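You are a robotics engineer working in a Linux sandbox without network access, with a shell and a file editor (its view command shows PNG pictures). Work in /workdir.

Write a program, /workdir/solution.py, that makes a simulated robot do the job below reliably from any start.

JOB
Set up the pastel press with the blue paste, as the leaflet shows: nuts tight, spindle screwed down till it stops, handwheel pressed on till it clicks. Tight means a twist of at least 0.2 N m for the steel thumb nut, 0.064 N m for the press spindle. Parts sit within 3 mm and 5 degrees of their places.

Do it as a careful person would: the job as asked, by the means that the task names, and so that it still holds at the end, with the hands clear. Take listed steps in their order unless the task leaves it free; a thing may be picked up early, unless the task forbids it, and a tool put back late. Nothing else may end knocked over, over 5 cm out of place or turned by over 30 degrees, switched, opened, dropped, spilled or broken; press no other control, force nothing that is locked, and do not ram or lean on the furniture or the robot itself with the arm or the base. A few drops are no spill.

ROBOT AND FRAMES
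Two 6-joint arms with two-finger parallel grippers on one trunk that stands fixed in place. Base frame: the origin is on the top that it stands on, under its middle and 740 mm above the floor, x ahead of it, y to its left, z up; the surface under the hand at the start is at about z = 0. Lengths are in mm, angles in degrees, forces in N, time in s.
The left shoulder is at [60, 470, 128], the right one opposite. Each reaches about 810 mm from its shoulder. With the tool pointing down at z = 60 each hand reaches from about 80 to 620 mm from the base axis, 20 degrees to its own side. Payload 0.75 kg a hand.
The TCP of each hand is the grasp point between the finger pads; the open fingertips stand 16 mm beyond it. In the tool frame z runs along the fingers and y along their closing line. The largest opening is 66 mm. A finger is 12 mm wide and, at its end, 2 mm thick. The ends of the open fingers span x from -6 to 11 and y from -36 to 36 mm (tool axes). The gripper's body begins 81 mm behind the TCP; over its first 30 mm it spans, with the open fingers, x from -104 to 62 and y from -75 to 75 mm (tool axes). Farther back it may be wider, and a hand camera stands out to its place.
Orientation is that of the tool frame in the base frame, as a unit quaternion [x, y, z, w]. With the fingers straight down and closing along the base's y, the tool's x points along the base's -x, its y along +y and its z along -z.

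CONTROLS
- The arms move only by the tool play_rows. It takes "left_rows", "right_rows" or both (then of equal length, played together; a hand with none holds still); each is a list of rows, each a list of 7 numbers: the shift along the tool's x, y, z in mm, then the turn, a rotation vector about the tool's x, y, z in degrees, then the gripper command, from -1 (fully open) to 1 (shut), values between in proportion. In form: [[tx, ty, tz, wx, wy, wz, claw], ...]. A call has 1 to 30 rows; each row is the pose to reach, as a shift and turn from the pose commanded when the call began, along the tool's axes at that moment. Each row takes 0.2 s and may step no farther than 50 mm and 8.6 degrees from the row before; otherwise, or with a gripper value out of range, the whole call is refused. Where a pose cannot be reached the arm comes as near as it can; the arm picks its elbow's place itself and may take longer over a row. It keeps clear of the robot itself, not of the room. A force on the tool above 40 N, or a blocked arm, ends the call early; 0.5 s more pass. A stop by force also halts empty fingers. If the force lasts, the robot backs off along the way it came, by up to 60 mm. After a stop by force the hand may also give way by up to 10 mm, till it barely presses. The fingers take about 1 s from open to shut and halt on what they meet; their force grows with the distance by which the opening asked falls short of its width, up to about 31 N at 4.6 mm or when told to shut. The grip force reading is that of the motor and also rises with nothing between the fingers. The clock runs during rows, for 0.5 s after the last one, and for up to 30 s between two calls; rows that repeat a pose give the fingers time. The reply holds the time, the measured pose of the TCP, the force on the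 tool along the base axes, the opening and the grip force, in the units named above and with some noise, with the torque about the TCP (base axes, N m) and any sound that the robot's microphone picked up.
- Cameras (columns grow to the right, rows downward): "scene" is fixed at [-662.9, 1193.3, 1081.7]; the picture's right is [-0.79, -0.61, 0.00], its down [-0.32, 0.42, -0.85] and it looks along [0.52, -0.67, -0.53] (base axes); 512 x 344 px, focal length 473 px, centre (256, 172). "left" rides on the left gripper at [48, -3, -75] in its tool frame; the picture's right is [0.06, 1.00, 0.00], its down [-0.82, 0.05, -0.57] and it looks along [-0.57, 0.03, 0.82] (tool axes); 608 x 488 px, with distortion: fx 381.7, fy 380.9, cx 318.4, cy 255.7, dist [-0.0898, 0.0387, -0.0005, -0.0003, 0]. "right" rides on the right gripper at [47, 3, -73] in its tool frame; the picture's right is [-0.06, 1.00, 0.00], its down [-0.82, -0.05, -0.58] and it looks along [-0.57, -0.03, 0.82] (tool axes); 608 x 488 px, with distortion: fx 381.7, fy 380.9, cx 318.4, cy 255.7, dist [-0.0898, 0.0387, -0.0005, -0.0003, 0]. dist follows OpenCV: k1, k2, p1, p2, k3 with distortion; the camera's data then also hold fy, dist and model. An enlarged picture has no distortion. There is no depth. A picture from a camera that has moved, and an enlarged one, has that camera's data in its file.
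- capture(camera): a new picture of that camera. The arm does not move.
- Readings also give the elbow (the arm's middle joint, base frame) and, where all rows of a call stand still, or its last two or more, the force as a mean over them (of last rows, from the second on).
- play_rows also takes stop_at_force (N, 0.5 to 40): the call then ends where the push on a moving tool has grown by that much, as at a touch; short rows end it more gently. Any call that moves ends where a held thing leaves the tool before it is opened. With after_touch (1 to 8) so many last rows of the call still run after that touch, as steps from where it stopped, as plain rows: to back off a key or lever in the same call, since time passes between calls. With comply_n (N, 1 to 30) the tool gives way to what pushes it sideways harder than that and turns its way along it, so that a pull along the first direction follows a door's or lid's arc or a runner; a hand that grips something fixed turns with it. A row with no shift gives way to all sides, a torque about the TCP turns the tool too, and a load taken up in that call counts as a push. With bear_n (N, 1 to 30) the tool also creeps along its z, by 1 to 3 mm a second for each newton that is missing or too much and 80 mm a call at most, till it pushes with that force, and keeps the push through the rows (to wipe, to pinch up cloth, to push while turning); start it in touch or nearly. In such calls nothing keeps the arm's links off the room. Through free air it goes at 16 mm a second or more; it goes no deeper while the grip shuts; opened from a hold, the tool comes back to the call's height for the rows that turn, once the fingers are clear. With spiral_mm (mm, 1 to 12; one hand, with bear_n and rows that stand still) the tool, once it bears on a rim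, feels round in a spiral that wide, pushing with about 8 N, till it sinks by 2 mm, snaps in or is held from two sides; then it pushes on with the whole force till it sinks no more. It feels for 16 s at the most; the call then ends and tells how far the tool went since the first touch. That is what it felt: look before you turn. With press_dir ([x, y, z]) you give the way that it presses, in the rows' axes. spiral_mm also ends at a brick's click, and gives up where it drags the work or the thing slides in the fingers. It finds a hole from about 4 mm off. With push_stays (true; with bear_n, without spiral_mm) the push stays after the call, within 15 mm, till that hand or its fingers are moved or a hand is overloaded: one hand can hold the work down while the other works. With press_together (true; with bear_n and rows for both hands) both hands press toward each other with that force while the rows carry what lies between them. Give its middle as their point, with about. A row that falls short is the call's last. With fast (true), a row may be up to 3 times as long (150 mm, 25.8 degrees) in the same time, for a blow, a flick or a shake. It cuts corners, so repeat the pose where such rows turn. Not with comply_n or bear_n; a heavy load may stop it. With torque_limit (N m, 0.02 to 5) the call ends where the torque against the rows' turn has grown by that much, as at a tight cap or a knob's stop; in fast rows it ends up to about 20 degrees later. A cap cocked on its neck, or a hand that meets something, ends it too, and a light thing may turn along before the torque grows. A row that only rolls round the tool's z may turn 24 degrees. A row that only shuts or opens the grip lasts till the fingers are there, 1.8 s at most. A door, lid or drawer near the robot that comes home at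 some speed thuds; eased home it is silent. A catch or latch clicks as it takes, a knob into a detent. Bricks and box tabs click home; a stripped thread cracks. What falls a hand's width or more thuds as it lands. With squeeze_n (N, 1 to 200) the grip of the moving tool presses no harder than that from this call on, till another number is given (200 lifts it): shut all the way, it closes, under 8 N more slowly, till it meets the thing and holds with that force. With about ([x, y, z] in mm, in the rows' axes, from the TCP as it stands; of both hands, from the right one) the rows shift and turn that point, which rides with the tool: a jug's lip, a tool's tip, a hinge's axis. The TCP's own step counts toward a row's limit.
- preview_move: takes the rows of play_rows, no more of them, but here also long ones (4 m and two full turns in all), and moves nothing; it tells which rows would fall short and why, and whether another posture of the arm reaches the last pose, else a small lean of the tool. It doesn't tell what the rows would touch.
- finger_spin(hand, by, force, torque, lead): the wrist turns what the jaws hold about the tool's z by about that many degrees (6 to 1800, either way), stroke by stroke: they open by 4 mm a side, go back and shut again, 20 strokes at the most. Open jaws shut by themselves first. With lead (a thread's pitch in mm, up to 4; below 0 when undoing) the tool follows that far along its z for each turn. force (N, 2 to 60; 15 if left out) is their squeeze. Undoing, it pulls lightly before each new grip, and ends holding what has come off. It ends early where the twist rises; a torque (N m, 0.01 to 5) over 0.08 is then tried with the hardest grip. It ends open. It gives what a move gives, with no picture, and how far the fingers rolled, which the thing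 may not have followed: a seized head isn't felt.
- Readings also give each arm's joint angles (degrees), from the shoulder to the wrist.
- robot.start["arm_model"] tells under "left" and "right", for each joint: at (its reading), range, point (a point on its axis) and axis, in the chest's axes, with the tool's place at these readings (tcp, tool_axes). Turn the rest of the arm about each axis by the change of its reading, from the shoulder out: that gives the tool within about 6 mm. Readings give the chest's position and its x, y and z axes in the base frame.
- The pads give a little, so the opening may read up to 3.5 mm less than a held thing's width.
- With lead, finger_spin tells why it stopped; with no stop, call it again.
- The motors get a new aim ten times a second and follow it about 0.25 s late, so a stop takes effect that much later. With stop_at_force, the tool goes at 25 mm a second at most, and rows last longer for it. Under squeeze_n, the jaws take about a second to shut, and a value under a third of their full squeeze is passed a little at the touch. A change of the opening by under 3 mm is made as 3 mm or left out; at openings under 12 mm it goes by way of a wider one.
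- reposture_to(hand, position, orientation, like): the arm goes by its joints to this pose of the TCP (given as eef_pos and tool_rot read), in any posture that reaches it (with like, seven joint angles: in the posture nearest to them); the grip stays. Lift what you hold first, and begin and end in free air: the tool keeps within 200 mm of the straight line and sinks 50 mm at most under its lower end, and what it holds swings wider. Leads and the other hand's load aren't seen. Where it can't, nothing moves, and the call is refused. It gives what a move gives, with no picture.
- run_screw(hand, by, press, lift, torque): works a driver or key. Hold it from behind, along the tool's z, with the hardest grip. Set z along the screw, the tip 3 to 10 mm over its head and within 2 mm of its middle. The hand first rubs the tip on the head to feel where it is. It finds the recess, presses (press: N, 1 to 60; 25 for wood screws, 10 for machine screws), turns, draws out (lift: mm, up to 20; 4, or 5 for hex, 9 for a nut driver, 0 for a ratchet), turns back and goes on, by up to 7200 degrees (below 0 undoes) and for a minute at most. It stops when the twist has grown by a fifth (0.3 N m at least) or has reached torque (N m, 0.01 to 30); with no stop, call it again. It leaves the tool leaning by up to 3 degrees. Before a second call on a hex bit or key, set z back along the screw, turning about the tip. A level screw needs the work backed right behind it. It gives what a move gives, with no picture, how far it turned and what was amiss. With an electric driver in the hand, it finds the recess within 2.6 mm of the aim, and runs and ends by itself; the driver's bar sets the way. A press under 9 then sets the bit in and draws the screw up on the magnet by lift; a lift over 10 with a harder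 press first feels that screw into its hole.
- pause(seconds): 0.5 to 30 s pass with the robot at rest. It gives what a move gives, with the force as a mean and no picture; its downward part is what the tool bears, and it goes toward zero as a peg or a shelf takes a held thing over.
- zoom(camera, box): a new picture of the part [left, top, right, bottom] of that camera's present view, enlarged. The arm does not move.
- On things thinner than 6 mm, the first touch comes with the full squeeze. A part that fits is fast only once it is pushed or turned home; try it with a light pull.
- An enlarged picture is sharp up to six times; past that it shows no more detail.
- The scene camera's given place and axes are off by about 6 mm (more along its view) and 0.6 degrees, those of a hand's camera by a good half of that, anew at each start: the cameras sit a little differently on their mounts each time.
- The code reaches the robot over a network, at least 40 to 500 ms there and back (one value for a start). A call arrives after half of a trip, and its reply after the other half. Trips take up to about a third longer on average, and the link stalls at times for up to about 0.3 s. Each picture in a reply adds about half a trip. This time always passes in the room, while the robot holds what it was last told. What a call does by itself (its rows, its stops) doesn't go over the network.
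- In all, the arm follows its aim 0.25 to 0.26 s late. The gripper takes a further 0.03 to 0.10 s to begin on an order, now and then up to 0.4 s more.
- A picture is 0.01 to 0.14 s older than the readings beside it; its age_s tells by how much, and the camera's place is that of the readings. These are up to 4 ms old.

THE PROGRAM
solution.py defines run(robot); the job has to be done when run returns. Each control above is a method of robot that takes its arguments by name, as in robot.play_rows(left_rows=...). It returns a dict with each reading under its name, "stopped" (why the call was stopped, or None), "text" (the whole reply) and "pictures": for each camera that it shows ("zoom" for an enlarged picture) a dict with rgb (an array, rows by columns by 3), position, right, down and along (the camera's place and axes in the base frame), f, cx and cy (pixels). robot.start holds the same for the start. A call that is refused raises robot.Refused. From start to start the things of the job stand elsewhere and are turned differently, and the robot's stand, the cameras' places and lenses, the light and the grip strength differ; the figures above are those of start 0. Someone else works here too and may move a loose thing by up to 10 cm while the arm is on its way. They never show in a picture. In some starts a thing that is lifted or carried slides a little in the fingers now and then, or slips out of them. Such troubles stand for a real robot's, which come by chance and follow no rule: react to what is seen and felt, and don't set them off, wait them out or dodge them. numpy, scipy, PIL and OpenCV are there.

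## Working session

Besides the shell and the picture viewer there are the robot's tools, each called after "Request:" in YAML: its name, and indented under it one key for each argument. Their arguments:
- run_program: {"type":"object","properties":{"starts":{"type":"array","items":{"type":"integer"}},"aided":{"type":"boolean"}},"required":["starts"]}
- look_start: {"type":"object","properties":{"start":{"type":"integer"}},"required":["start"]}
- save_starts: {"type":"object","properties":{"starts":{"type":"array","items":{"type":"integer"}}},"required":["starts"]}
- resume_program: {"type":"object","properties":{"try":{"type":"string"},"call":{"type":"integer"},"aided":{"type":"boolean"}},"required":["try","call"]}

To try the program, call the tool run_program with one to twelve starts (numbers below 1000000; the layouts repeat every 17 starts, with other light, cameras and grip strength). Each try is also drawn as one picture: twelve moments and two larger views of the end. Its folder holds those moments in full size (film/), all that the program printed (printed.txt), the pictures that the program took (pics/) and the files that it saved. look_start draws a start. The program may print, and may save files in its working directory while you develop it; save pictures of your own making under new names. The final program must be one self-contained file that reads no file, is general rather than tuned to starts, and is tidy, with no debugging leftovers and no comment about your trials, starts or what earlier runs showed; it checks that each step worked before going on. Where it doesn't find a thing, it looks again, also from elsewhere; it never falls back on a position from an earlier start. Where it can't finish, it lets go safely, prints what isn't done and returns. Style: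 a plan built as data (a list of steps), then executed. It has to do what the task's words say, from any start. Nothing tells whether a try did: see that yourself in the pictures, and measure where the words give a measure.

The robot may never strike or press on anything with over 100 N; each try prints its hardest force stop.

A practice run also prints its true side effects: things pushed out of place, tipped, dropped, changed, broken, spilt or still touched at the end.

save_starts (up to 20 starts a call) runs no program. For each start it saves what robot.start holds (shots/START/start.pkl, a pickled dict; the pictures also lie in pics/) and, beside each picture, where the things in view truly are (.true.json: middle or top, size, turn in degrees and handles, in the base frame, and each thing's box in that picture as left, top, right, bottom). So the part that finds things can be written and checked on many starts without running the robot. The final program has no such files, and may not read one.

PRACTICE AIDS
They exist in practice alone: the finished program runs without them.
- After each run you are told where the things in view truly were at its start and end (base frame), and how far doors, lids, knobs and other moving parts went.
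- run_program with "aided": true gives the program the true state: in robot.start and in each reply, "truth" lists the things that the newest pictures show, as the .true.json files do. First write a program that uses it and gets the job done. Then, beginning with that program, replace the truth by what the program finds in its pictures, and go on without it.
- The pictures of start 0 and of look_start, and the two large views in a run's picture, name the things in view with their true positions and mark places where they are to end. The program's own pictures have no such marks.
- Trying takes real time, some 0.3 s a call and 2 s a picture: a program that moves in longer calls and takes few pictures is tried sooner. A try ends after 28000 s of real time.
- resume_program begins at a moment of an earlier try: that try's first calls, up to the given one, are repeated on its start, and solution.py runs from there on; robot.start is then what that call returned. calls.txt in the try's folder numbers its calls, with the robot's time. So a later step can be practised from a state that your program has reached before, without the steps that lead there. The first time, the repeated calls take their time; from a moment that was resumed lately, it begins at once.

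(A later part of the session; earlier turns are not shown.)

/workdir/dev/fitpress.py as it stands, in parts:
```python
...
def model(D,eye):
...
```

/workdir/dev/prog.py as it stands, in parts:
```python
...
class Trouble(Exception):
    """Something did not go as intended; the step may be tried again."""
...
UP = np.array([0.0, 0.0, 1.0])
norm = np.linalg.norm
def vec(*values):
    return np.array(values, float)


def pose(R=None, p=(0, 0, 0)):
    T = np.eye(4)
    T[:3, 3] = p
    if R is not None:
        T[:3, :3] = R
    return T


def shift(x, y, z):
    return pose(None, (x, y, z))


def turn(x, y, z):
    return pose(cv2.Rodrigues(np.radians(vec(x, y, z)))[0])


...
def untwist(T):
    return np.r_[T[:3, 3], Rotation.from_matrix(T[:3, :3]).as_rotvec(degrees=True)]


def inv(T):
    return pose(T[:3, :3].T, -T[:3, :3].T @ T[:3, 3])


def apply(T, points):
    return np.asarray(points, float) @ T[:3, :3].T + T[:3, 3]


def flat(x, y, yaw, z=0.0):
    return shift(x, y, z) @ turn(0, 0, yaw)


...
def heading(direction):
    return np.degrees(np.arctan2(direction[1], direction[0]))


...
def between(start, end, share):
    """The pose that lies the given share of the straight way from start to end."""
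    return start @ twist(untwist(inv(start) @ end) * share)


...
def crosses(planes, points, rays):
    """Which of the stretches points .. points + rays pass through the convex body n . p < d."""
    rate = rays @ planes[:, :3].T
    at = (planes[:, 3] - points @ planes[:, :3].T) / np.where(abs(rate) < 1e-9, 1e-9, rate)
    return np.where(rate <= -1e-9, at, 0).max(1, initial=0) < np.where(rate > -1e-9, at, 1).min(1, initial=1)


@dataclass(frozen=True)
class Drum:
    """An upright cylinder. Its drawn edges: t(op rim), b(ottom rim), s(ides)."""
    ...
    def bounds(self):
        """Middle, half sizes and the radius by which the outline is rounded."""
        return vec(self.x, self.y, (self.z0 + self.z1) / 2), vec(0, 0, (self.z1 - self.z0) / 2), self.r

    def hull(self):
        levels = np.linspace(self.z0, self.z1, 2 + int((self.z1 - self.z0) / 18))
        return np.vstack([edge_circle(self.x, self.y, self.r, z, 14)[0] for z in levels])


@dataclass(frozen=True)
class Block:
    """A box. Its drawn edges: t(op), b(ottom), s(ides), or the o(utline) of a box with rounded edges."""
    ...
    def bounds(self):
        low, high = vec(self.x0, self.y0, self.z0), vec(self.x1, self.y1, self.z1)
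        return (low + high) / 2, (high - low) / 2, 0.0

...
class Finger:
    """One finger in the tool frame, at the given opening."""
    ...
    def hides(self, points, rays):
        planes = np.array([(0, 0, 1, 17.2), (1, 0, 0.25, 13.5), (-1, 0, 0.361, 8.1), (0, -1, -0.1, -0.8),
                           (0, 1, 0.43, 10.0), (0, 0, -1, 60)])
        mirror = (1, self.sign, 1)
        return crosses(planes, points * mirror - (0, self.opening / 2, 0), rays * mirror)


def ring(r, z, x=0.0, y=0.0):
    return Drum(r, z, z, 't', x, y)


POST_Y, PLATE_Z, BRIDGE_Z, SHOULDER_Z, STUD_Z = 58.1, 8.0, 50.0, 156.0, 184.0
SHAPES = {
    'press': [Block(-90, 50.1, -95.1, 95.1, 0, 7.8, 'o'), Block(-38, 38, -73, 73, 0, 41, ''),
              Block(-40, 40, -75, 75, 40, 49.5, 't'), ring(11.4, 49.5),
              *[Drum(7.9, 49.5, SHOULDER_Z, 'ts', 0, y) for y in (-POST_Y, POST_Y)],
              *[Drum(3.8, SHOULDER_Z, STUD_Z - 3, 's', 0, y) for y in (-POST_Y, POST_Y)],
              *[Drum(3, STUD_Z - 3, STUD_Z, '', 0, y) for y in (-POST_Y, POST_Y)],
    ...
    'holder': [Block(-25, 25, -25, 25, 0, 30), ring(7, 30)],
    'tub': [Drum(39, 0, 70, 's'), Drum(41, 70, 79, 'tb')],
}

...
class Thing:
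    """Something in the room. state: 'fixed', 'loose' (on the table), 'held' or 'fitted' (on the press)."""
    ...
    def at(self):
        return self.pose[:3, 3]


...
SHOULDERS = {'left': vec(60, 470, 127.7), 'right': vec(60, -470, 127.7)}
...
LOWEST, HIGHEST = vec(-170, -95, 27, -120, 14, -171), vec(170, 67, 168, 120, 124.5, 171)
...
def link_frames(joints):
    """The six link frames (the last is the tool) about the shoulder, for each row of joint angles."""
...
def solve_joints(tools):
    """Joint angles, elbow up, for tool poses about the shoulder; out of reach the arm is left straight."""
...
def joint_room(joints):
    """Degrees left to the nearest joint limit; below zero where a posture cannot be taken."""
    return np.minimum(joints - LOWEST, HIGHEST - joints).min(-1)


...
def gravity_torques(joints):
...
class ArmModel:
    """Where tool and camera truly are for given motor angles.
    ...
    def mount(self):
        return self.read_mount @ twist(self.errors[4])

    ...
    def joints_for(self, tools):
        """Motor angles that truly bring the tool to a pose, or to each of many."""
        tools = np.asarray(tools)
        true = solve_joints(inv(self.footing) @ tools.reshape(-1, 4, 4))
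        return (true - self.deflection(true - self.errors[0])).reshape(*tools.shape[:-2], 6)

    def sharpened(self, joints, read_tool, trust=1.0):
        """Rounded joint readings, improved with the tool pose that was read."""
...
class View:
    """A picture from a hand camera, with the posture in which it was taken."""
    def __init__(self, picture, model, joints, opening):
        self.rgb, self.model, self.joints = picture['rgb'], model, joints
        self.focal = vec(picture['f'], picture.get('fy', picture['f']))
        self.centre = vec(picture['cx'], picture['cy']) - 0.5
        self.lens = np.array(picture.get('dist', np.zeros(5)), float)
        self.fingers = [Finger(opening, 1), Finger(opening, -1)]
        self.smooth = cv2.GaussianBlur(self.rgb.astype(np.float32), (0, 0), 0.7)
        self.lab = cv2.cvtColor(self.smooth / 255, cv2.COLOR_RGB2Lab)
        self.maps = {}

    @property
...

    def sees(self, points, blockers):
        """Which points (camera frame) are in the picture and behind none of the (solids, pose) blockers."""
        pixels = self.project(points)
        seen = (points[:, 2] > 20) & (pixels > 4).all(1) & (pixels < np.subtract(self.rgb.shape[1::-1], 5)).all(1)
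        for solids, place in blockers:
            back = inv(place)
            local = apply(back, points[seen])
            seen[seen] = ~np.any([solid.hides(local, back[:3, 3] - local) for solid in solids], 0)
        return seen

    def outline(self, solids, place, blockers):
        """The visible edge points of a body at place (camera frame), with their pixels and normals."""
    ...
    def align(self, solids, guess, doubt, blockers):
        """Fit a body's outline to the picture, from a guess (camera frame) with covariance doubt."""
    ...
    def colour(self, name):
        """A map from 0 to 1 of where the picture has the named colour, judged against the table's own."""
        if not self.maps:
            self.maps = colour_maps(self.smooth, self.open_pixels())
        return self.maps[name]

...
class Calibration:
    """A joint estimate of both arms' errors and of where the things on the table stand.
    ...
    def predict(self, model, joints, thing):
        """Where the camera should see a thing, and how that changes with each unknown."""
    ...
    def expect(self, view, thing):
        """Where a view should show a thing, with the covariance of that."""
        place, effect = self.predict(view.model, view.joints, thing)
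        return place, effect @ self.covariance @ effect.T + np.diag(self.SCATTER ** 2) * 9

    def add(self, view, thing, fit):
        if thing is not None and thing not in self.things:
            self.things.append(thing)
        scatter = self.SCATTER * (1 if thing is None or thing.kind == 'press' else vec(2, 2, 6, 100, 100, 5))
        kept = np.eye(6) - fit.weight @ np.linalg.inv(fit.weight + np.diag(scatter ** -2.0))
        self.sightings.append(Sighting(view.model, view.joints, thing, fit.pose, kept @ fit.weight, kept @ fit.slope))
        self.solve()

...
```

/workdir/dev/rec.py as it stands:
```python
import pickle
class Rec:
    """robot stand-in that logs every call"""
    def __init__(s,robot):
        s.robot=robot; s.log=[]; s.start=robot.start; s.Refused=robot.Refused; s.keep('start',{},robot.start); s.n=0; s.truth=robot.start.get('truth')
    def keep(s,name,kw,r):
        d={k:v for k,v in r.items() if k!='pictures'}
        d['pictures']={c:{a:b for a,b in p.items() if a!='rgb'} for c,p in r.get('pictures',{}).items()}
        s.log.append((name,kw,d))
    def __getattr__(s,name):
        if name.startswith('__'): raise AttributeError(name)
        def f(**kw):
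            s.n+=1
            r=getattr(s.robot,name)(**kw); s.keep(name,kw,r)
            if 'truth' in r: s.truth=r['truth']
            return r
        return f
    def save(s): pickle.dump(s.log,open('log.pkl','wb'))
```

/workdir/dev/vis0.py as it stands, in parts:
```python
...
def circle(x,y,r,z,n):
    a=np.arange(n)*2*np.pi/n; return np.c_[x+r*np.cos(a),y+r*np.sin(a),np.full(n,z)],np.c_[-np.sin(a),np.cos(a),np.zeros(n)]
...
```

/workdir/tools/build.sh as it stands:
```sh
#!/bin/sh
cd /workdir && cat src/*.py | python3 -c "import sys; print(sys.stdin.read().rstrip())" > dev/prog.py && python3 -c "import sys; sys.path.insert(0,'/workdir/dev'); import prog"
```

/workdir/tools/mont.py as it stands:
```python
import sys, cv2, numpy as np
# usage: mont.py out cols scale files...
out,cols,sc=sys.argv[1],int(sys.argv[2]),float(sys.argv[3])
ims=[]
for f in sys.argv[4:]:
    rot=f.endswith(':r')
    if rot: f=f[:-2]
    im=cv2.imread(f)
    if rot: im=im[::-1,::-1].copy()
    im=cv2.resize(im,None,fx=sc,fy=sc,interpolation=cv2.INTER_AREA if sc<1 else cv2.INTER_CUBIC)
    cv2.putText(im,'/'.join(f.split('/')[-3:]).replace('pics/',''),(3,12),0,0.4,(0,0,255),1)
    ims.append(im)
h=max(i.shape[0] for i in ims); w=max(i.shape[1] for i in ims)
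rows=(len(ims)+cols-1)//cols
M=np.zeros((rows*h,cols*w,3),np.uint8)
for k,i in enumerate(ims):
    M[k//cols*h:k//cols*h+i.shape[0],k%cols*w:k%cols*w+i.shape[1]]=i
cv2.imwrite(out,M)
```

View /workdir/tmp/a.png

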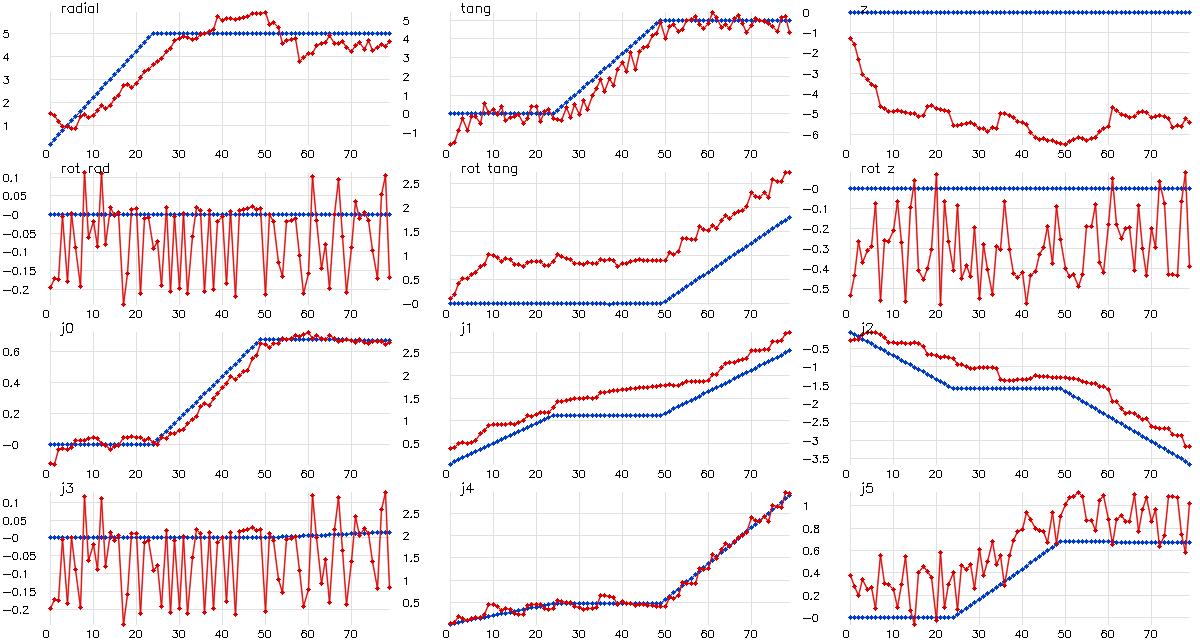

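```bash
cd /workdir && python3 - <<'EOF'
import re
s=open('src/10_shapes.py').read()
# surface points for the collision model
old=s[s.index("    def hull(self):\n        rim = np.vstack([np.linspace(a, b, 1"):s.index("@dataclass(frozen=True)\nclass Finger")]
new='''    def hull(self):
        middle, half, _ = self.bounds()
        grid = np.stack(np.meshgrid(*(np.linspace(-1, 1, 2 + int(size / 6)) for size in half)), -1).reshape(-1, 3)
        return middle + half * grid[abs(grid).max(1) == 1]


'''
s=s.replace(old,new)
s=s.replace('''        return crosses(planes, points * mirror - (0, self.opening / 2, 0), rays * mirror)
''','''        return crosses(planes, points * mirror - (0, self.opening / 2, 0), rays * mirror)

    def hull(self):
        return np.array([(x, self.sign * (self.opening / 2 + y), z) for z in (16, 10, 3, -5, -14, -24, -35, -46, -56, -66)
                         for x in np.linspace(max(0.361 * z - 8, -27), min(13.5 - 0.25 * z, 27), 3 if z > -20 else 5)
                         for y in np.linspace(0, min(9.7 - 0.4 * z, 30), 2 if z > -20 else 4)])
''')
s=s.replace("    'tub': [Drum(39, 0, 70, 's'), Drum(41, 70, 79, 'tb')],\n","    'leaflet': [Block(0, 150, -212, 212, 0, 284)],\n")
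open('src/10_shapes.py','w').write(s)
s=open('src/20_kin.py').read()
s=s.replace('''    return np.minimum(joints - LOWEST, HIGHEST - joints).min(-1)
''','''    camera_to_forearm = np.maximum(97 - joints[..., 4], 143 - abs(joints[..., 5]))
    return np.minimum(np.minimum(joints - LOWEST, HIGHEST - joints).min(-1), camera_to_forearm)
''')
open('src/20_kin.py','w').write(s)
EOF
cat > src/50_arm.py <<'EOF'
# ---------------------------------------------------------------- moving an arm

WIDE_OPEN = 66.0


def eased(count):
    """Shares of the way for so many rows, starting and ending gently."""
    speeds = np.minimum(np.minimum(np.arange(count), np.arange(count)[::-1]) + 0.7, 3)
    return np.cumsum(speeds) / speeds.sum()


def row_count(start, end, step, angle=7.5):
    change = untwist(inv(start) @ end)
    return max(norm(change[:3]) / step, norm(change[3:]) / angle)


class Arm:
    """One arm: what it reads, what it was last told, and how to make it truly follow."""
    SAG = vec(0, -0.185, -0.04, 0, 0, 0)
    FRICTION = vec(0.12, 0.85, 0.25, 0.1, 0.17, 0.15)

    def __init__(self, side, robot, readings):
        self.side, self.robot, self.readings = side, robot, readings
        self.signs = vec(-1, 1, 1, -1, 1, -1) if side == 'left' else np.ones(6)
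        self.model = ArmModel(side, np.eye(4))
        self.command = self.model.read_tool(self.joints)
        self.model.read_mount = inv(self.command) @ camera_pose(robot.start['pictures'][side])
        self.claw = 1 - 2 * min(self.opening / WIDE_OPEN, 1)
        self.trim, self.sense = np.zeros(6), np.zeros(6)
        self.touching = False
        self.held, self.hold = None, None

    def reading(self, name):
        return np.array(self.readings[f'{self.side}_{name}'], float)

    @property
    def joints(self):
        read_tool = pose(Rotation.from_quat(self.reading('tool_rot')).as_matrix(), self.reading('eef_pos'))
        return self.model.sharpened(np.delete(self.reading('joint angles'), 2) * self.signs, read_tool)

    @property
    def tool(self):
        return self.model.tool(self.joints)

    @property
    def opening(self):
        return float(self.reading('width'))

    def call(self, control, **arguments):
        reply = getattr(self.robot, control)(**arguments)
        self.readings.update(reply)
        return reply

    def look(self):
        picture = self.robot.capture(camera=self.side)['pictures'][self.side]
        read_tool = camera_pose(picture) @ inv(self.model.read_mount)
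        return View(picture, self.model, self.model.sharpened(self.joints, read_tool, 0.02), self.opening)

    def lead(self, joints, sense):
        """How far the motors' aim has to lie beyond the joints when these turn in the given sense."""
        return self.trim + self.SAG * gravity_torques(joints) + self.FRICTION * sense

    def anchor(self):
        """Tell the arm in absolute terms to stay where it is, so that its command is known exactly."""
        aim = self.joints + self.lead(self.joints, 0)[0]
        command = self.model.read_tool(aim)
        try:
            self.call('reposture_to', hand=self.side, position=command[:3, 3].tolist(),
                      orientation=Rotation.from_matrix(command[:3, :3]).as_quat().tolist(),
                      like=np.insert(aim * self.signs, 2, 0).tolist())
        except self.robot.Refused:
            return
        self.command, self.sense = command, np.zeros(6)

    def play(self, commands, **options):
        """Command tool poses, a row for each. Tells whether the arm went all the way."""
        poses = [self.command]
        for command in commands:
            count, last = int(row_count(poses[-1], command, 48, 8.3)) + 1, poses[-1]
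            poses += [between(last, command, (k + 1) / count) for k in range(count)]
        for chunk in np.array_split(poses[1:], (len(poses) + 28) // 30):
            rows = [[*untwist(inv(self.command) @ command).tolist(), float(self.claw)] for command in chunk]
            reply = self.call('play_rows', **{f'{self.side}_rows': rows}, **options)
            self.command = chunk[-1]
            if reply['stopped'] or 'out of reach' in reply['text']:
                self.command, self.touching = self.model.read_tool(self.joints), True
                return False
        return True

    def sweep(self, path, learning=0.4, **options):
        """Follow rows of joint angles, leading each joint by its sag and friction."""
        joints = self.joints
        if not self.touching:
            aim = solve_joints((inv(self.model.shoulder) @ self.command)[None])[0]
            self.trim += learning * np.clip(aim - joints - self.lead(joints, self.sense)[0], -1, 1)
        senses = []
        for step in np.diff(np.vstack([joints, path]), axis=0):
            self.sense = np.clip(self.sense + step / 0.05, -1, 1)
            senses.append(self.sense)
        self.touching = False
        return self.play([self.model.read_tool(aim) for aim in path + self.lead(path, np.array(senses))], **options)

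    def line(self, target, step=20.0, learning=0.4, **options):
        """Move the tool straight to a pose, by about step mm a row."""
        start = self.tool
        shares = eased(int(row_count(start, target, step) + 2.5))
        return self.sweep(self.model.joints_for([between(start, target, s) for s in shares]), learning, **options)

    def settle(self, target, point=(0, 0, 0), within=(0.6, 1.5, 0.8), tries=6):
        """Nudge the tool till a point of it lies as at the target: within mm sideways, mm in height and degrees."""
        for attempt in range(tries + 1):
            tool = self.tool
            miss = apply(target, point) - apply(tool, point)
            misses = vec(norm(miss[:2]), abs(miss[2]), norm(untwist(inv(tool) @ target)[3:]))
            good = misses < np.multiply(within, 1 + 0.1 * attempt)
            if good.all() or attempt == tries:
                return misses
            goal = shift(*miss * (1, 1, not good[1])) @ tool if good[2] else target
            self.sweep(self.model.joints_for([goal]), 1.0)

    def set_jaws(self, opening):
        """Choose the opening that the jaws take during the next move."""
        self.claw = 1 - 2 * np.clip(opening / WIDE_OPEN, 0, 1)

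    def jaws(self, opening, **options):
        self.set_jaws(opening)
        self.play([self.command], **options)


def camera_pose(picture):
    axes = np.array([picture[name] for name in ('right', 'down', 'along')], float).T
    return pose(Rotation.from_matrix(axes).as_matrix(), picture['position'])


EOF
cat > src/55_room.py <<'EOF'
# ---------------------------------------------------------------- keeping clear

HAND = [Block(-17, 17, -76, 76, -101, -74), Block(-29, 29, -34, 34, -101, -73), Block(-38, 18, -20, 38, -135, -100),
        Block(-114, -60, -23, 23, -140, -96), Block(-60, -38, -14, 14, -125, -100), Block(28, 62, -12, 12, -100, -72),
        Drum(34, -230, -135)]
FOREARM, UPPER_ARM = Block(-26, 26, -38, 38, -20, 320), Block(-25, 85, -50, 50, 0, 325)
HAND_POINTS = np.vstack([solid.hull() for solid in HAND])
FAR = 60.0


def distances(things, points):
    """For each point, how far it is from the nearest of the things."""
    nearest = np.full(len(points), 2 * FAR)
    for thing in things:
        local = apply(inv(thing.pose), points)
        for solid in thing.solids:
            middle, half, radius = solid.bounds()
            x, y, z = (abs(local - middle) - half).T
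            side = np.hypot(np.maximum(x, 0), np.maximum(y, 0)) + np.minimum(np.maximum(x, y), 0) - radius
            nearest = np.minimum(nearest, np.hypot(np.maximum(side, 0), np.maximum(z, 0))
                                 + np.minimum(np.maximum(side, z), 0))
    return nearest


def cloud_distances(things, cloud, frames):
    """For each frame, how far a cloud of points that rides with it is from the things, up to FAR."""
    cells, cell_of = np.unique(np.floor(cloud / 36), axis=0, return_inverse=True)
    middles = np.einsum('fij,cj->fci', frames[:, :3, :3], cells * 36 + 18) + frames[:, None, :3, 3]
    rough = distances(things, middles.reshape(-1, 3)).reshape(len(frames), -1)
    frame, point = np.nonzero((rough - 32 < np.minimum(rough.min(1, keepdims=True) + 32, FAR))[:, cell_of.ravel()])
    nearest = np.full(len(frames), FAR)
    points = np.einsum('pij,pj->pi', frames[frame, :3, :3], cloud[point]) + frames[frame, :3, 3]
    np.minimum.at(nearest, frame, distances(things, points))
    return nearest


class Room:
    """All that is known to stand in the arms' way, and ways round it."""

    def __init__(self, arms):
        self.arms = arms
        footing = [Drum(105, 0, 22), Drum(68, 0, 85), Drum(58, 0, 190), Block(-210, 0, -50, 50, 0, 50)]
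        self.things = [Thing('arm base', shift(*at[:2], 0), 'fixed', footing) for at in SHOULDERS.values()]
        self.things += [Thing('mast foot', np.eye(4), 'fixed', [Drum(52, 0, 32), Drum(42, 0, 85)]),
                        Thing('mast', shift(0, 0, 60) @ turn(0, -18, 0), 'fixed', [Drum(28, 0, 600)])]

    def all(self, kind, state=None):
        return [thing for thing in self.things if thing.kind == kind and state in (None, thing.state)]

    def obstacles(self, arm, ignoring=()):
        things = [thing for thing in self.things if thing.state != 'held' and thing not in ignoring]
        for other in self.arms:
            if other is not arm:
                frames = other.model.frames(other.joints)[0]
                hand = [Block(-114, 62, -76, 76, -230, -72), Block(-28, 28, -62, 62, -72, 17)]
                things += [Thing('arm', frames[link], 'fixed', solids)
                           for link, solids in ((1, [UPPER_ARM]), (2, [FOREARM]), (5, hand))]
        return things

    def clearance(self, arm, path, opening, ignoring=(), load=None):
        """For each posture of a path, how far hand, forearm and load are from the things and the table."""
        frames, things = arm.model.frames(path), self.obstacles(arm, ignoring)
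        clouds = [HAND_POINTS, Finger(opening, 1).hull(), Finger(opening, -1).hull()]
        over_table = (frames[:, 5, 2, :3] @ HAND_POINTS.T).min(1) + frames[:, 5, 2, 3]
        return np.min([cloud_distances(things, np.vstack(clouds + ([] if load is None else [load])), frames[:, 5]),
                       cloud_distances(things, FOREARM.hull(), frames[:, 2]), over_table], 0)

    def lifted(self, arm, joints):
        """Postures with the tool higher up, drawn in toward the shoulder where it has to be."""
        tool, postures = arm.model.tool(joints), [joints]
        inward = turn(0, 0, joints[0])[:3, 0] * -1
        for height in (tool[2, 3] + 60, 190, 280, 350, 410):
            options = arm.model.joints_for([shift(*inward * pull + UP * (height - tool[2, 3])) @ tool
                                            for pull in (0, 30, -40, 60, 100, 150, 200, 260)])
            if height > tool[2, 3] + 30:
                postures += list(options[joint_room(options) > 1][:1])
        return postures

    def route(self, arm, goal, margin):
        """Postures through which an arm can swing to a goal, keeping the margin wherever its two ends allow."""
        load = None if arm.held is None else apply(arm.hold, np.vstack([s.hull() for s in arm.held.solids]))
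        lowest = vec(0, 0, 17)[None] if load is None else load
        opening = max(arm.opening, (1 - arm.claw) * WIDE_OPEN / 2)
        ends = np.array([arm.joints, goal])
        shortfalls = {}

        def room_along(path):
            tools = arm.model.frames(path)[:, 5]
            over_table = (tools[:, 2, :3] @ lowest.T).min(1) + tools[:, 2, 3]
            return tools[:, :3, 3], np.minimum(self.clearance(arm, path, opening, load=load), over_table)

        def shortfall(start, end):
            key = (*start, *end)
            if key not in shortfalls:
                places, room = room_along(np.linspace(start, end, 2 + int(swing_rows(start, end) * 2.5)))
                wanted = (end_room + 0.2 * norm(places[:, None] - end_places, axis=2)).min(1)
                shortfalls[key] = max(0.0, (np.minimum(wanted, margin) - 1 - room).max())
            return shortfalls[key]

        end_places, end_room = room_along(ends)
        high = [[]] + [[vec(waist, -15, 85, 0, 105, np.clip(ends[:, 5].mean(), -140, 140)) for waist in waists]
                       for waists in ([ends[:, 0].mean()], ends[:, 0])]
        routes = [[ends[0], up, *over, down, goal]
                  for up in self.lifted(arm, ends[0]) for down in self.lifted(arm, goal) for over in high]
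        lengths = [sum(rows + 3 * (rows > 0) for rows in map(swing_rows, stops, stops[1:])) for stops in routes]
        best, best_cost, best_lack = None, np.inf, np.inf
        for index in np.argsort(lengths):
            stops, lack = routes[index], 0.0
            for start, end in zip(stops, stops[1:]):
                if lengths[index] + 6 * lack < best_cost:
                    lack = max(lack, shortfall(start, end))
            if lengths[index] + 6 * lack < best_cost:
                best, best_cost, best_lack = stops, lengths[index] + 6 * lack, lack
        if best_lack > margin * 0.6:
            raise Trouble(f'there is no clear way for the {arm.side} arm')
        return best

    def travel(self, arm, goal, margin=28.0):
        """Swing an arm to a posture, round all that is in the way."""
        stops = self.route(arm, goal, margin)
        path = [start + share * (end - start) for start, end in zip(stops, stops[1:]) if (start != end).any()
                for share in eased(int(swing_rows(start, end) + 3))]
        if not arm.sweep(np.array(path + [goal])):
            raise Trouble(f'the {arm.side} arm was stopped on its way')


def swing_rows(start, end):
    """How many rows at full speed a swing between two postures takes."""
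    tools = link_frames(np.linspace(start, end, 5))[:, 5]
    cosines = ((tools[1:, :3, :3] * tools[:-1, :3, :3]).sum((1, 2)) - 1) / 2
    turned = np.degrees(np.arccos(min(cosines.min() + 1e-9, 1)))
    return 4 * max(norm(np.diff(tools[:, :3, 3], axis=0), axis=1).max() / 44, turned / 7.8)


EOF
cat > src/60_eyes.py <<'EOF'
# ---------------------------------------------------------------- finding things

DOWN = pose(np.diag([-1.0, 1.0, -1.0]))
REST = vec(0, -25, 95, 0, 105, 0)
SURVEY = [vec(waist, -10, 80, 0, 80, 160) for waist in (100, 60, 20, -20)] + \
         [vec(waist, 15, 55, 0, 62, 160) for waist in (12, 40, 68)]


def own_side(arm, joints):
    """A posture of the right arm, mirrored for the left one."""
    return joints * arm.signs


class Eyes:
    """Looks with the hands' cameras, and keeps the room and the calibration up to date."""

    def __init__(self, arms, room):
        self.arms, self.room = arms, room
        self.calibration = Calibration(arm.model for arm in arms)
        self.views = []

    @property
    def press(self):
        return self.calibration.things[0]

    def look(self, arm):
        view = arm.look()
        view.robot = [thing for thing in self.room.obstacles(arm) if thing.kind == 'arm']
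        self.views.append(view)
        return view

    def look_from(self, arm, joints, margin=28.0):
        self.room.travel(arm, joints, margin)
        return self.look(arm)

    def blockers(self, view, but=None):
        """All that may hide something in a view, as solids with their pose in the camera's frame."""
        back = inv(view.camera)
        things = [thing for thing in self.room.things + view.robot if thing is not but]
        return [(view.fingers, inv(view.model.mount))] + [(thing.solids, back @ thing.pose) for thing in things]

    def sight(self, view, thing, least=0.55):
        """Measure a thing where the view should show it, and learn from that. Tells whether it was there."""
        guess, doubt = self.calibration.expect(view, thing)
        if thing is None:
            fit = view.align(view.fingers, guess, doubt, [])
        else:
            fit = view.align(thing.solids, guess, doubt, self.blockers(view, thing))
        if fit.score >= least and fit.count >= 25:
            self.calibration.add(view, thing, fit)
        return fit

    def viewpoints(self, arm, target, distance):
        """Postures from which the camera sees a point clear of the fingers."""
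        eye = arm.model.mount[:3, 3] + distance * turn(0, -17, 0)[:3, 2]
        outward = shift(*target) @ turn(0, 0, heading(target - SHOULDERS[arm.side]))
        joints = arm.model.joints_for([outward @ turn(side, -lean, 0) @ turn(0, 0, roll) @ DOWN @ shift(*-eye)
                                       for lean in (0, 20, 40, 55) for side in (-20, 0, 20)
                                       for roll in range(-150, 151, 30)])
        return joints[joint_room(joints) > 3]

    def spot_press(self, view):
        """Fit the press to a view without trusting the camera's pose."""
        count, labels, stats, _ = cv2.connectedComponentsWithStats((view.colour('green') > 0.5).astype(np.uint8))
        fits, doubt = [], np.diag(vec(14, 14, 10, 2.5, 2.5, 2.5) ** 2)
        for label in 1 + np.argsort(-stats[1:, cv2.CC_STAT_AREA])[:2]:
            ground = view.on_level(np.argwhere(labels == label)[::5, ::-1], 25)
            (x, y), sides, _ = cv2.minAreaRect(ground[:, :2].astype(np.float32))
            if 110 < min(sides) and max(sides) < 290:
                fits += [view.align(SHAPES['press'], inv(view.camera) @ flat(x, y, yaw) @ shift(20, 0, 0), doubt,
                                    self.blockers(view)[:1]) for yaw in range(-15, 16, 5)]
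        return max(fits, key=lambda fit: fit.score, default=None)

    def calibrate(self, arm):
        """Look at the press from those postures that tell most about the arm's errors."""
        options = np.vstack([self.viewpoints(arm, apply(self.press.pose, (-10, 0, 60)), d) for d in (290, 350)])
        options = options[self.room.clearance(arm, options, WIDE_OPEN) > 45]
        for _ in range(6):
            def worth(joints):
                effect = self.calibration.predict(arm.model, joints, self.press)[1] / Calibration.SCATTER[:, None]
                news = np.linalg.slogdet(np.eye(6) + effect @ self.calibration.covariance @ effect.T)[1]
                return news / (25 + swing_rows(here, joints))
            here = arm.joints
            self.sight(self.look_from(arm, max(options, key=worth), 40), self.press)


EOF
python3 - <<'EOF'
s=open('/workdir/src/30_view.py').read()
s=s.replace('''    def sees(self, points, blockers):''','''    def on_level(self, pixels, height):
        """Where the rays through the pixels meet a level plane."""
        camera = self.camera
        rays = self.rays(pixels) @ camera[:3, :3].T
        return camera[:3, 3] + rays * (height - camera[2, 3]) / np.minimum(rays[:, 2:], -0.05)

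    def sees(self, points, blockers):''')
s=s.replace("        self.maps = {}\n","        self.maps, self.robot = {}, []\n")
open('/workdir/src/30_view.py','w').write(s)
EOF
tools/build.sh
cat > solution.py <<'EOF'
import sys; sys.path.insert(0,'/workdir/dev')
from prog import *
from rec import Rec
import pickle,time
np.set_printoptions(precision=2,suppress=True,linewidth=200)
def run(robot):
    r=Rec(robot); readings=dict(r.start)
    arms=[Arm(s,r,readings) for s in ('left','right')]; room=Room(arms); eyes=Eyes(arms,room)
    unseen=Thing('unseen',np.eye(4),'fixed',[Block(-200,900,-900,900,0,200),Block(440,900,-200,900,0,270)]); room.things.append(unseen)
    try:
        for a in arms: a.anchor()
        room.travel(arms[1],own_side(arms[1],REST),35)
        for a in arms:
            for q in SURVEY:
                eyes.look_from(a,own_side(a,q),35)
            room.travel(a,own_side(a,REST),35)
    finally: r.save()
EOF
```

```text
(no output)
```

Request:
run_program:
  starts: [0,6,12]
  aided: true

```text
start 0: the program ran to its end; ended at 66 s after 33 calls; force stops 0; side effects: none; picture: runs/014_start0/film.png
truly, at the start (base frame, mm): catch tray middle [188.0, 314.0, 8.0], turned 79.0 degrees; brass die middle [184.0, 103.0, 16.0], turned -112.0 degrees; steel barrel middle [279.0, 412.0, 35.0], turned 102.0 degrees; blue paste slug middle [280.0, 66.0, 23.0], turned 157.0 degrees; white piston middle [340.0, -91.0, 16.0], turned 156.0 degrees; red yoke middle [230.0, -422.0, 11.0], turned -2.0 degrees; steel thumb nut middle [258.0, -247.0, 8.0], turned -92.0 degrees; press spindle middle [30.0, -256.0, 37.0], turned 87.0 degrees; black handwheel middle [273.0, -543.0, 9.0], turned -156.0 degrees; press leaflet middle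 [509.0, 95.0, 133.0], turned -96.0 degrees
truly, at the end (base frame, mm): catch tray middle [188.0, 314.0, 8.0], turned 79.0 degrees; brass die middle [184.0, 103.0, 16.0], turned -112.0 degrees; steel barrel middle [279.0, 412.0, 35.0], turned 102.0 degrees; blue paste slug middle [280.0, 66.0, 23.0], turned 157.0 degrees; white piston middle [340.0, -91.0, 16.0], turned 156.0 degrees; red yoke middle [230.0, -422.0, 11.0], turned -2.0 degrees; steel thumb nut middle [258.0, -247.0, 8.0], turned -92.0 degrees; steel thumb nut middle [454.0, -313.0, 8.0], turned 108.0 degrees; press spindle middle [30.0, -256.0, 37.0], turned 87.0 degrees; black handwheel middle [273.0, -543.0, 9.0], turned -156.0 degrees; yellow paste tub middle [600.0, -480.0, 40.0], turned -81.0 degrees; green paste tub middle [588.0, -595.0, 40.0], turned -95.0 degrees

start 6: the program ran to its end; ended at 69 s after 33 calls; force stops 0; side effects: none; picture: runs/014_start6/film.png
truly, at the start (base frame, mm): catch tray middle [286.0, 315.0, 8.0], turned -91.0 degrees; brass die middle [407.0, 306.0, 16.0], turned 55.0 degrees; steel barrel middle [472.0, 95.0, 35.0], turned -131.0 degrees; blue paste slug middle [149.0, 347.0, 23.0], turned -160.0 degrees; white piston middle [145.0, 149.0, 16.0], turned -119.0 degrees; red yoke middle [405.0, -270.0, 11.0], turned 133.0 degrees; steel thumb nut middle [119.0, -58.0, 8.0], turned 126.0 degrees; steel thumb nut middle [200.0, -10.0, 8.0], turned 153.0 degrees; press spindle middle [201.0, -259.0, 37.0], turned -146.0 degrees; black handwheel middle [198.0, -183.0, 9.0], turned -29.0 degrees
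truly, at the end (base frame, mm): catch tray middle [286.0, 315.0, 8.0], turned -91.0 degrees; brass die middle [407.0, 306.0, 16.0], turned 55.0 degrees; steel barrel middle [472.0, 95.0, 35.0], turned -131.0 degrees; blue paste slug middle [149.0, 347.0, 23.0], turned -160.0 degrees; white piston middle [145.0, 149.0, 16.0], turned -119.0 degrees; red yoke middle [405.0, -270.0, 11.0], turned 133.0 degrees; steel thumb nut middle [119.0, -58.0, 8.0], turned 126.0 degrees; steel thumb nut middle [200.0, -10.0, 8.0], turned 153.0 degrees; press spindle middle [201.0, -259.0, 37.0], turned -146.0 degrees; black handwheel middle [198.0, -183.0, 9.0], turned -29.0 degrees; press leaflet middle [625.0, 483.0, 133.0], turned -89.0 degrees

start 12: the program ran to its end; ended at 60 s after 33 calls; force stops 0; side effects: none; picture: runs/014_start12/film.png
truly, at the start (base frame, mm): catch tray middle [227.0, 124.0, 8.0], turned -6.0 degrees; brass die middle [397.0, 206.0, 16.0], turned -100.0 degrees; steel barrel middle [93.0, 129.0, 35.0], turned -90.0 degrees; blue paste slug middle [455.0, 323.0, 23.0], turned 11.0 degrees; white piston middle [514.0, 113.0, 16.0], turned -40.0 degrees; red yoke middle [499.0, -57.0, 11.0], turned 107.0 degrees; steel thumb nut middle [408.0, -146.0, 8.0], turned -14.0 degrees; steel thumb nut middle [175.0, -294.0, 8.0], turned -26.0 degrees; press spindle middle [229.0, -111.0, 37.0], turned 104.0 degrees; black handwheel middle [426.0, -287.0, 9.0], turned -116.0 degrees; press leaflet middle [634.0, 391.0, 133.0], turned -91.0 degrees
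truly, at the end (base frame, mm): catch tray middle [227.0, 124.0, 8.0], turned -6.0 degrees; brass die middle [397.0, 206.0, 16.0], turned -100.0 degrees; steel barrel middle [93.0, 129.0, 35.0], turned -90.0 degrees; blue paste slug middle [455.0, 323.0, 23.0], turned 11.0 degrees; white piston middle [514.0, 113.0, 16.0], turned -40.0 degrees; red yoke middle [499.0, -57.0, 11.0], turned 107.0 degrees; steel thumb nut middle [408.0, -146.0, 8.0], turned -14.0 degrees; steel thumb nut middle [175.0, -294.0, 8.0], turned -26.0 degrees; press spindle middle [229.0, -111.0, 37.0], turned 104.0 degrees; black handwheel middle [426.0, -287.0, 9.0], turned -116.0 degrees; press leaflet middle [634.0, 391.0, 133.0], turned -91.0 degrees
```

```bash
cd /workdir && ls -d runs/01[4-9]*; for d in runs/014*; do stat -c '%w %y %n' $d/pics/000_scene.png $d/film.png; done; rm -f tmp/a.png; python3 tools/mont.py tmp/a.png 5 0.55 $(ls runs/014_start0/pics/*.png | grep -v 000_)
```

```text
runs/014_start0
runs/014_start12
runs/014_start6
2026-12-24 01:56:48.225596620 +0000 1970-01-01 00:00:00.000000000 +0000 runs/014_start0/pics/000_scene.png
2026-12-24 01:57:55.161593614 +0000 1970-01-01 00:00:00.000000000 +0000 runs/014_start0/film.png
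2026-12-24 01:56:46.793596684 +0000 1970-01-01 00:00:00.000000000 +0000 runs/014_start12/pics/000_scene.png
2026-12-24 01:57:51.409593782 +0000 1970-01-01 00:00:00.000000000 +0000 runs/014_start12/film.png
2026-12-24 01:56:47.577596649 +0000 1970-01-01 00:00:00.000000000 +0000 runs/014_start6/pics/000_scene.png
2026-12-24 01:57:55.549593597 +0000 1970-01-01 00:00:00.000000000 +0000 runs/014_start6/film.png
```

View /workdir/tmp/a.png

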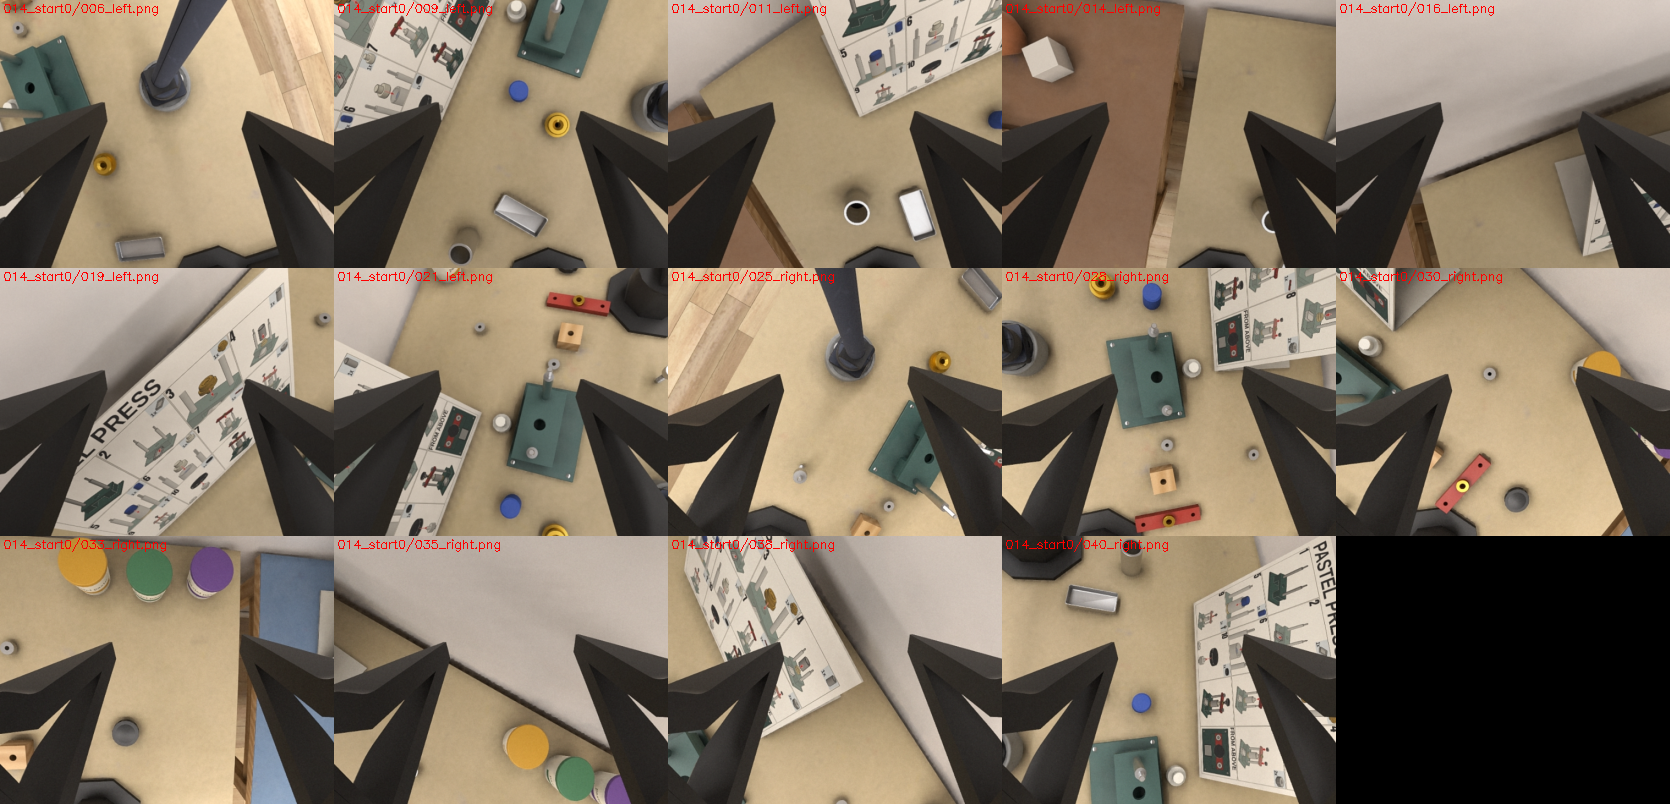

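```bash
cd /workdir && python3 - <<'EOF'
s=open('src/60_eyes.py').read()
a=s.index("SURVEY = "); b=s.index("def own_side")
s=s[:a]+'''SURVEY = [*(vec(waist, 12, 55, 0, 78, 160) for waist in (38, 56, 74)),
          *(vec(waist, -12, 82, 0, 80, 160) for waist in (96, 76, 57, 38, 19, -4))]


'''+s[b:]
open('src/60_eyes.py','w').write(s)
EOF
tools/build.sh
cat > dev/replay.py <<'EOF'
import sys; sys.path[:0]=['/workdir/dev','/workdir/tools']
import numpy as np, cv2, logs, time
from prog import *
np.set_printoptions(precision=2,suppress=True,linewidth=220)
KIND={'catch tray':'tray','brass die':'die','steel barrel':'barrel','blue paste slug':'slug','white piston':'piston','red yoke':'yoke','steel thumb nut':'nut','press spindle':'spindle','black handwheel':'handwheel','press leaflet':'leaflet'}
class Fake:
    class Refused(Exception): pass
    def capture(s,camera): return s.next
def replay(d,upto=None):
    """arms, room, eyes with all views of a run loaded; truth as (kind, x, y, yaw)"""
    log=logs.load(d); f=Fake(); f.start=log[0][2]; readings=dict(f.start)
    arms=[Arm(s,f,readings) for s in ('left','right')]; room=Room(arms); eyes=Eyes(arms,room); truth={}
    for i,(n,kw,r) in enumerate(log):
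        if upto and len(eyes.views)>=upto: break
        for t in r.get('truth',[]):
            if t['name'] in KIND: truth[(KIND[t['name']],*t['centre'][:2])]=t['yaw']
        if n=='capture':
            f.next=r; v=eyes.look(arms[kw['camera']=='right']); v.file=r['pictures'][kw['camera']]['file']; v.truth=r.get('truth',[]); v.call=i
        elif n!='preview_move': readings.update(r)
    return arms,room,eyes,[(*k,v) for k,v in truth.items()]
def draw(view,items,scale=1.0,crop=None):
    im=cv2.resize(view.rgb[:,:,::-1],None,fx=scale,fy=scale,interpolation=cv2.INTER_CUBIC).copy()
    for solids,place,c in items:
        _,px,_=view.outline(solids,place,[(view.fingers,inv(view.model.mount))] if solids is not view.fingers else [])
        for u in px: cv2.circle(im,tuple(np.round(((u+.5)*scale-.5)*8).astype(int)),int(4*max(1,scale/2)),c,-1,cv2.LINE_AA,3)
    if crop is not None:
        (x,y),h=crop; im=cv2.getRectSubPix(im,(int(2*h*scale),int(2*h*scale)),(float(x*scale),float(y*scale)))
    return im
def sheet(ims,cols,out='/workdir/tmp/a.png'):
    h=max(i.shape[0] for i in ims); w=max(i.shape[1] for i in ims); M=np.zeros((-(-len(ims)//cols)*h,cols*w,3),np.uint8)
    for k,i in enumerate(ims): M[k//cols*h:k//cols*h+i.shape[0],k%cols*w:k%cols*w+i.shape[1]]=i
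    cv2.imwrite(out,M)
EOF
cat > tmp/t1.py <<'EOF'
import sys; sys.path.insert(0,'dev')
from replay import *
for d in sys.argv[1:]:
    arms,room,eyes,truth=replay(d)
    for v in eyes.views:
        t=time.time(); f=eyes.spot_press(v)
        if f: P=v.camera@f.pose; print(v.file[-14:],'%.2f'%f.score,f.count,untwist(P),'%.1fs'%(time.time()-t))
    for v in (eyes.views[0],eyes.views[7]):
        f=eyes.sight(v,None); print('fingers',f.score,f.count,v.model.errors[4])
EOF
python3 tmp/t1.py runs/014_start0 runs/014_start6 runs/014_start12
```

```text
s/006_left.png 0.98 133 [ 282.84 -118.29   24.16   -0.46   -4.27   -3.39] 0.6s
/025_right.png 0.89 239 [ 273.28 -134.32   -9.17   -1.38   -0.89   -6.23] 0.6s
fingers 1.0 138 [-0.27 -4.31  0.9  -0.    0.17 -0.42]
fingers 0.7246376811594203 138 [-3.46 -2.55 -0.53  0.16 -0.04 -0.15]
s/009_left.png 0.93 343 [366.4  101.43  -6.61   0.3   -1.51  -1.41] 0.6s
s/021_left.png 0.92 220 [373.58  99.37  -4.04   0.46  -2.09  -1.02] 0.6s
/028_right.png 0.94 145 [384.92  83.9  -10.03  -2.89  -3.03   0.17] 0.5s
/040_right.png 0.89 314 [385.41  89.29  -2.38  -2.49  -3.13   0.13] 0.5s
fingers 0.6956521739130435 138 [-1.2  -3.78 -0.77  0.08  0.09  0.13]
fingers 1.0 138 [-1.    1.99 -0.84 -0.01 -0.17 -0.05]
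s/009_left.png 0.87 259 [351.66  -4.96   1.97  -1.73  -0.22  -0.02] 0.4s
s/021_left.png 0.92 354 [352.72  -3.16  -3.18  -0.6    1.06   0.  ] 0.5s
/028_right.png 0.89 289 [375.38 -18.09  -7.4   -3.95  -2.51   4.73] 0.5s
/040_right.png 0.90 347 [401.16 -19.32   8.51  -4.07  -4.28   3.57] 0.5s
fingers 1.0 138 [ 1.05 -1.16 -0.67 -0.09  0.13  0.13]
fingers 1.0 138 [-1.76  2.64 -0.37 -0.02 -0.17 -0.17]
```

```bash
cd /workdir && rm -f tmp/a.png; cat >> dev/replay.py <<'EOF'
PAL={'table':(90,130,150),'green':(0,200,0),'grey':(255,255,255),'blue':(255,0,0),'red':(0,0,255),'brass':(0,220,255),'black':(160,0,160),'wood':(0,100,255)}
def classes(v):
    out=np.zeros(v.rgb.shape,np.float32)
    for k,c in PAL.items():
        m=v.colour(k)[...,None]; out=out*(1-m)+m*np.array(c)
    return out.astype(np.uint8)
EOF
python3 - <<'EOF'
import sys; sys.path.insert(0,'dev')
from replay import *
arms,room,eyes,truth=replay('runs/014_start0'); ims=[]
for v in (eyes.views[6],eyes.views[8],eyes.views[9]): ims.append(classes(v))
v=eyes.views[7]; f=eyes.sight(v,None); ims.append(draw(v,[(v.fingers,f.pose,(0,255,0))]))
v=eyes.views[8]; print(v.smooth[[170,250,230,400],[290,250,270,400]])
arms,room,eyes,truth=replay('runs/014_start6')
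v=eyes.views[0]; f=eyes.sight(v,None); ims.append(draw(v,[(v.fingers,f.pose,(0,255,0))])); ims.append(classes(eyes.views[1]))
sheet(ims,3)
EOF
```

```text
[[ 75.03  93.47  86.77]
 [ 73.93  86.33  81.73]
 [ 82.89 103.49  97.16]
 [194.4  170.91 133.06]]
```

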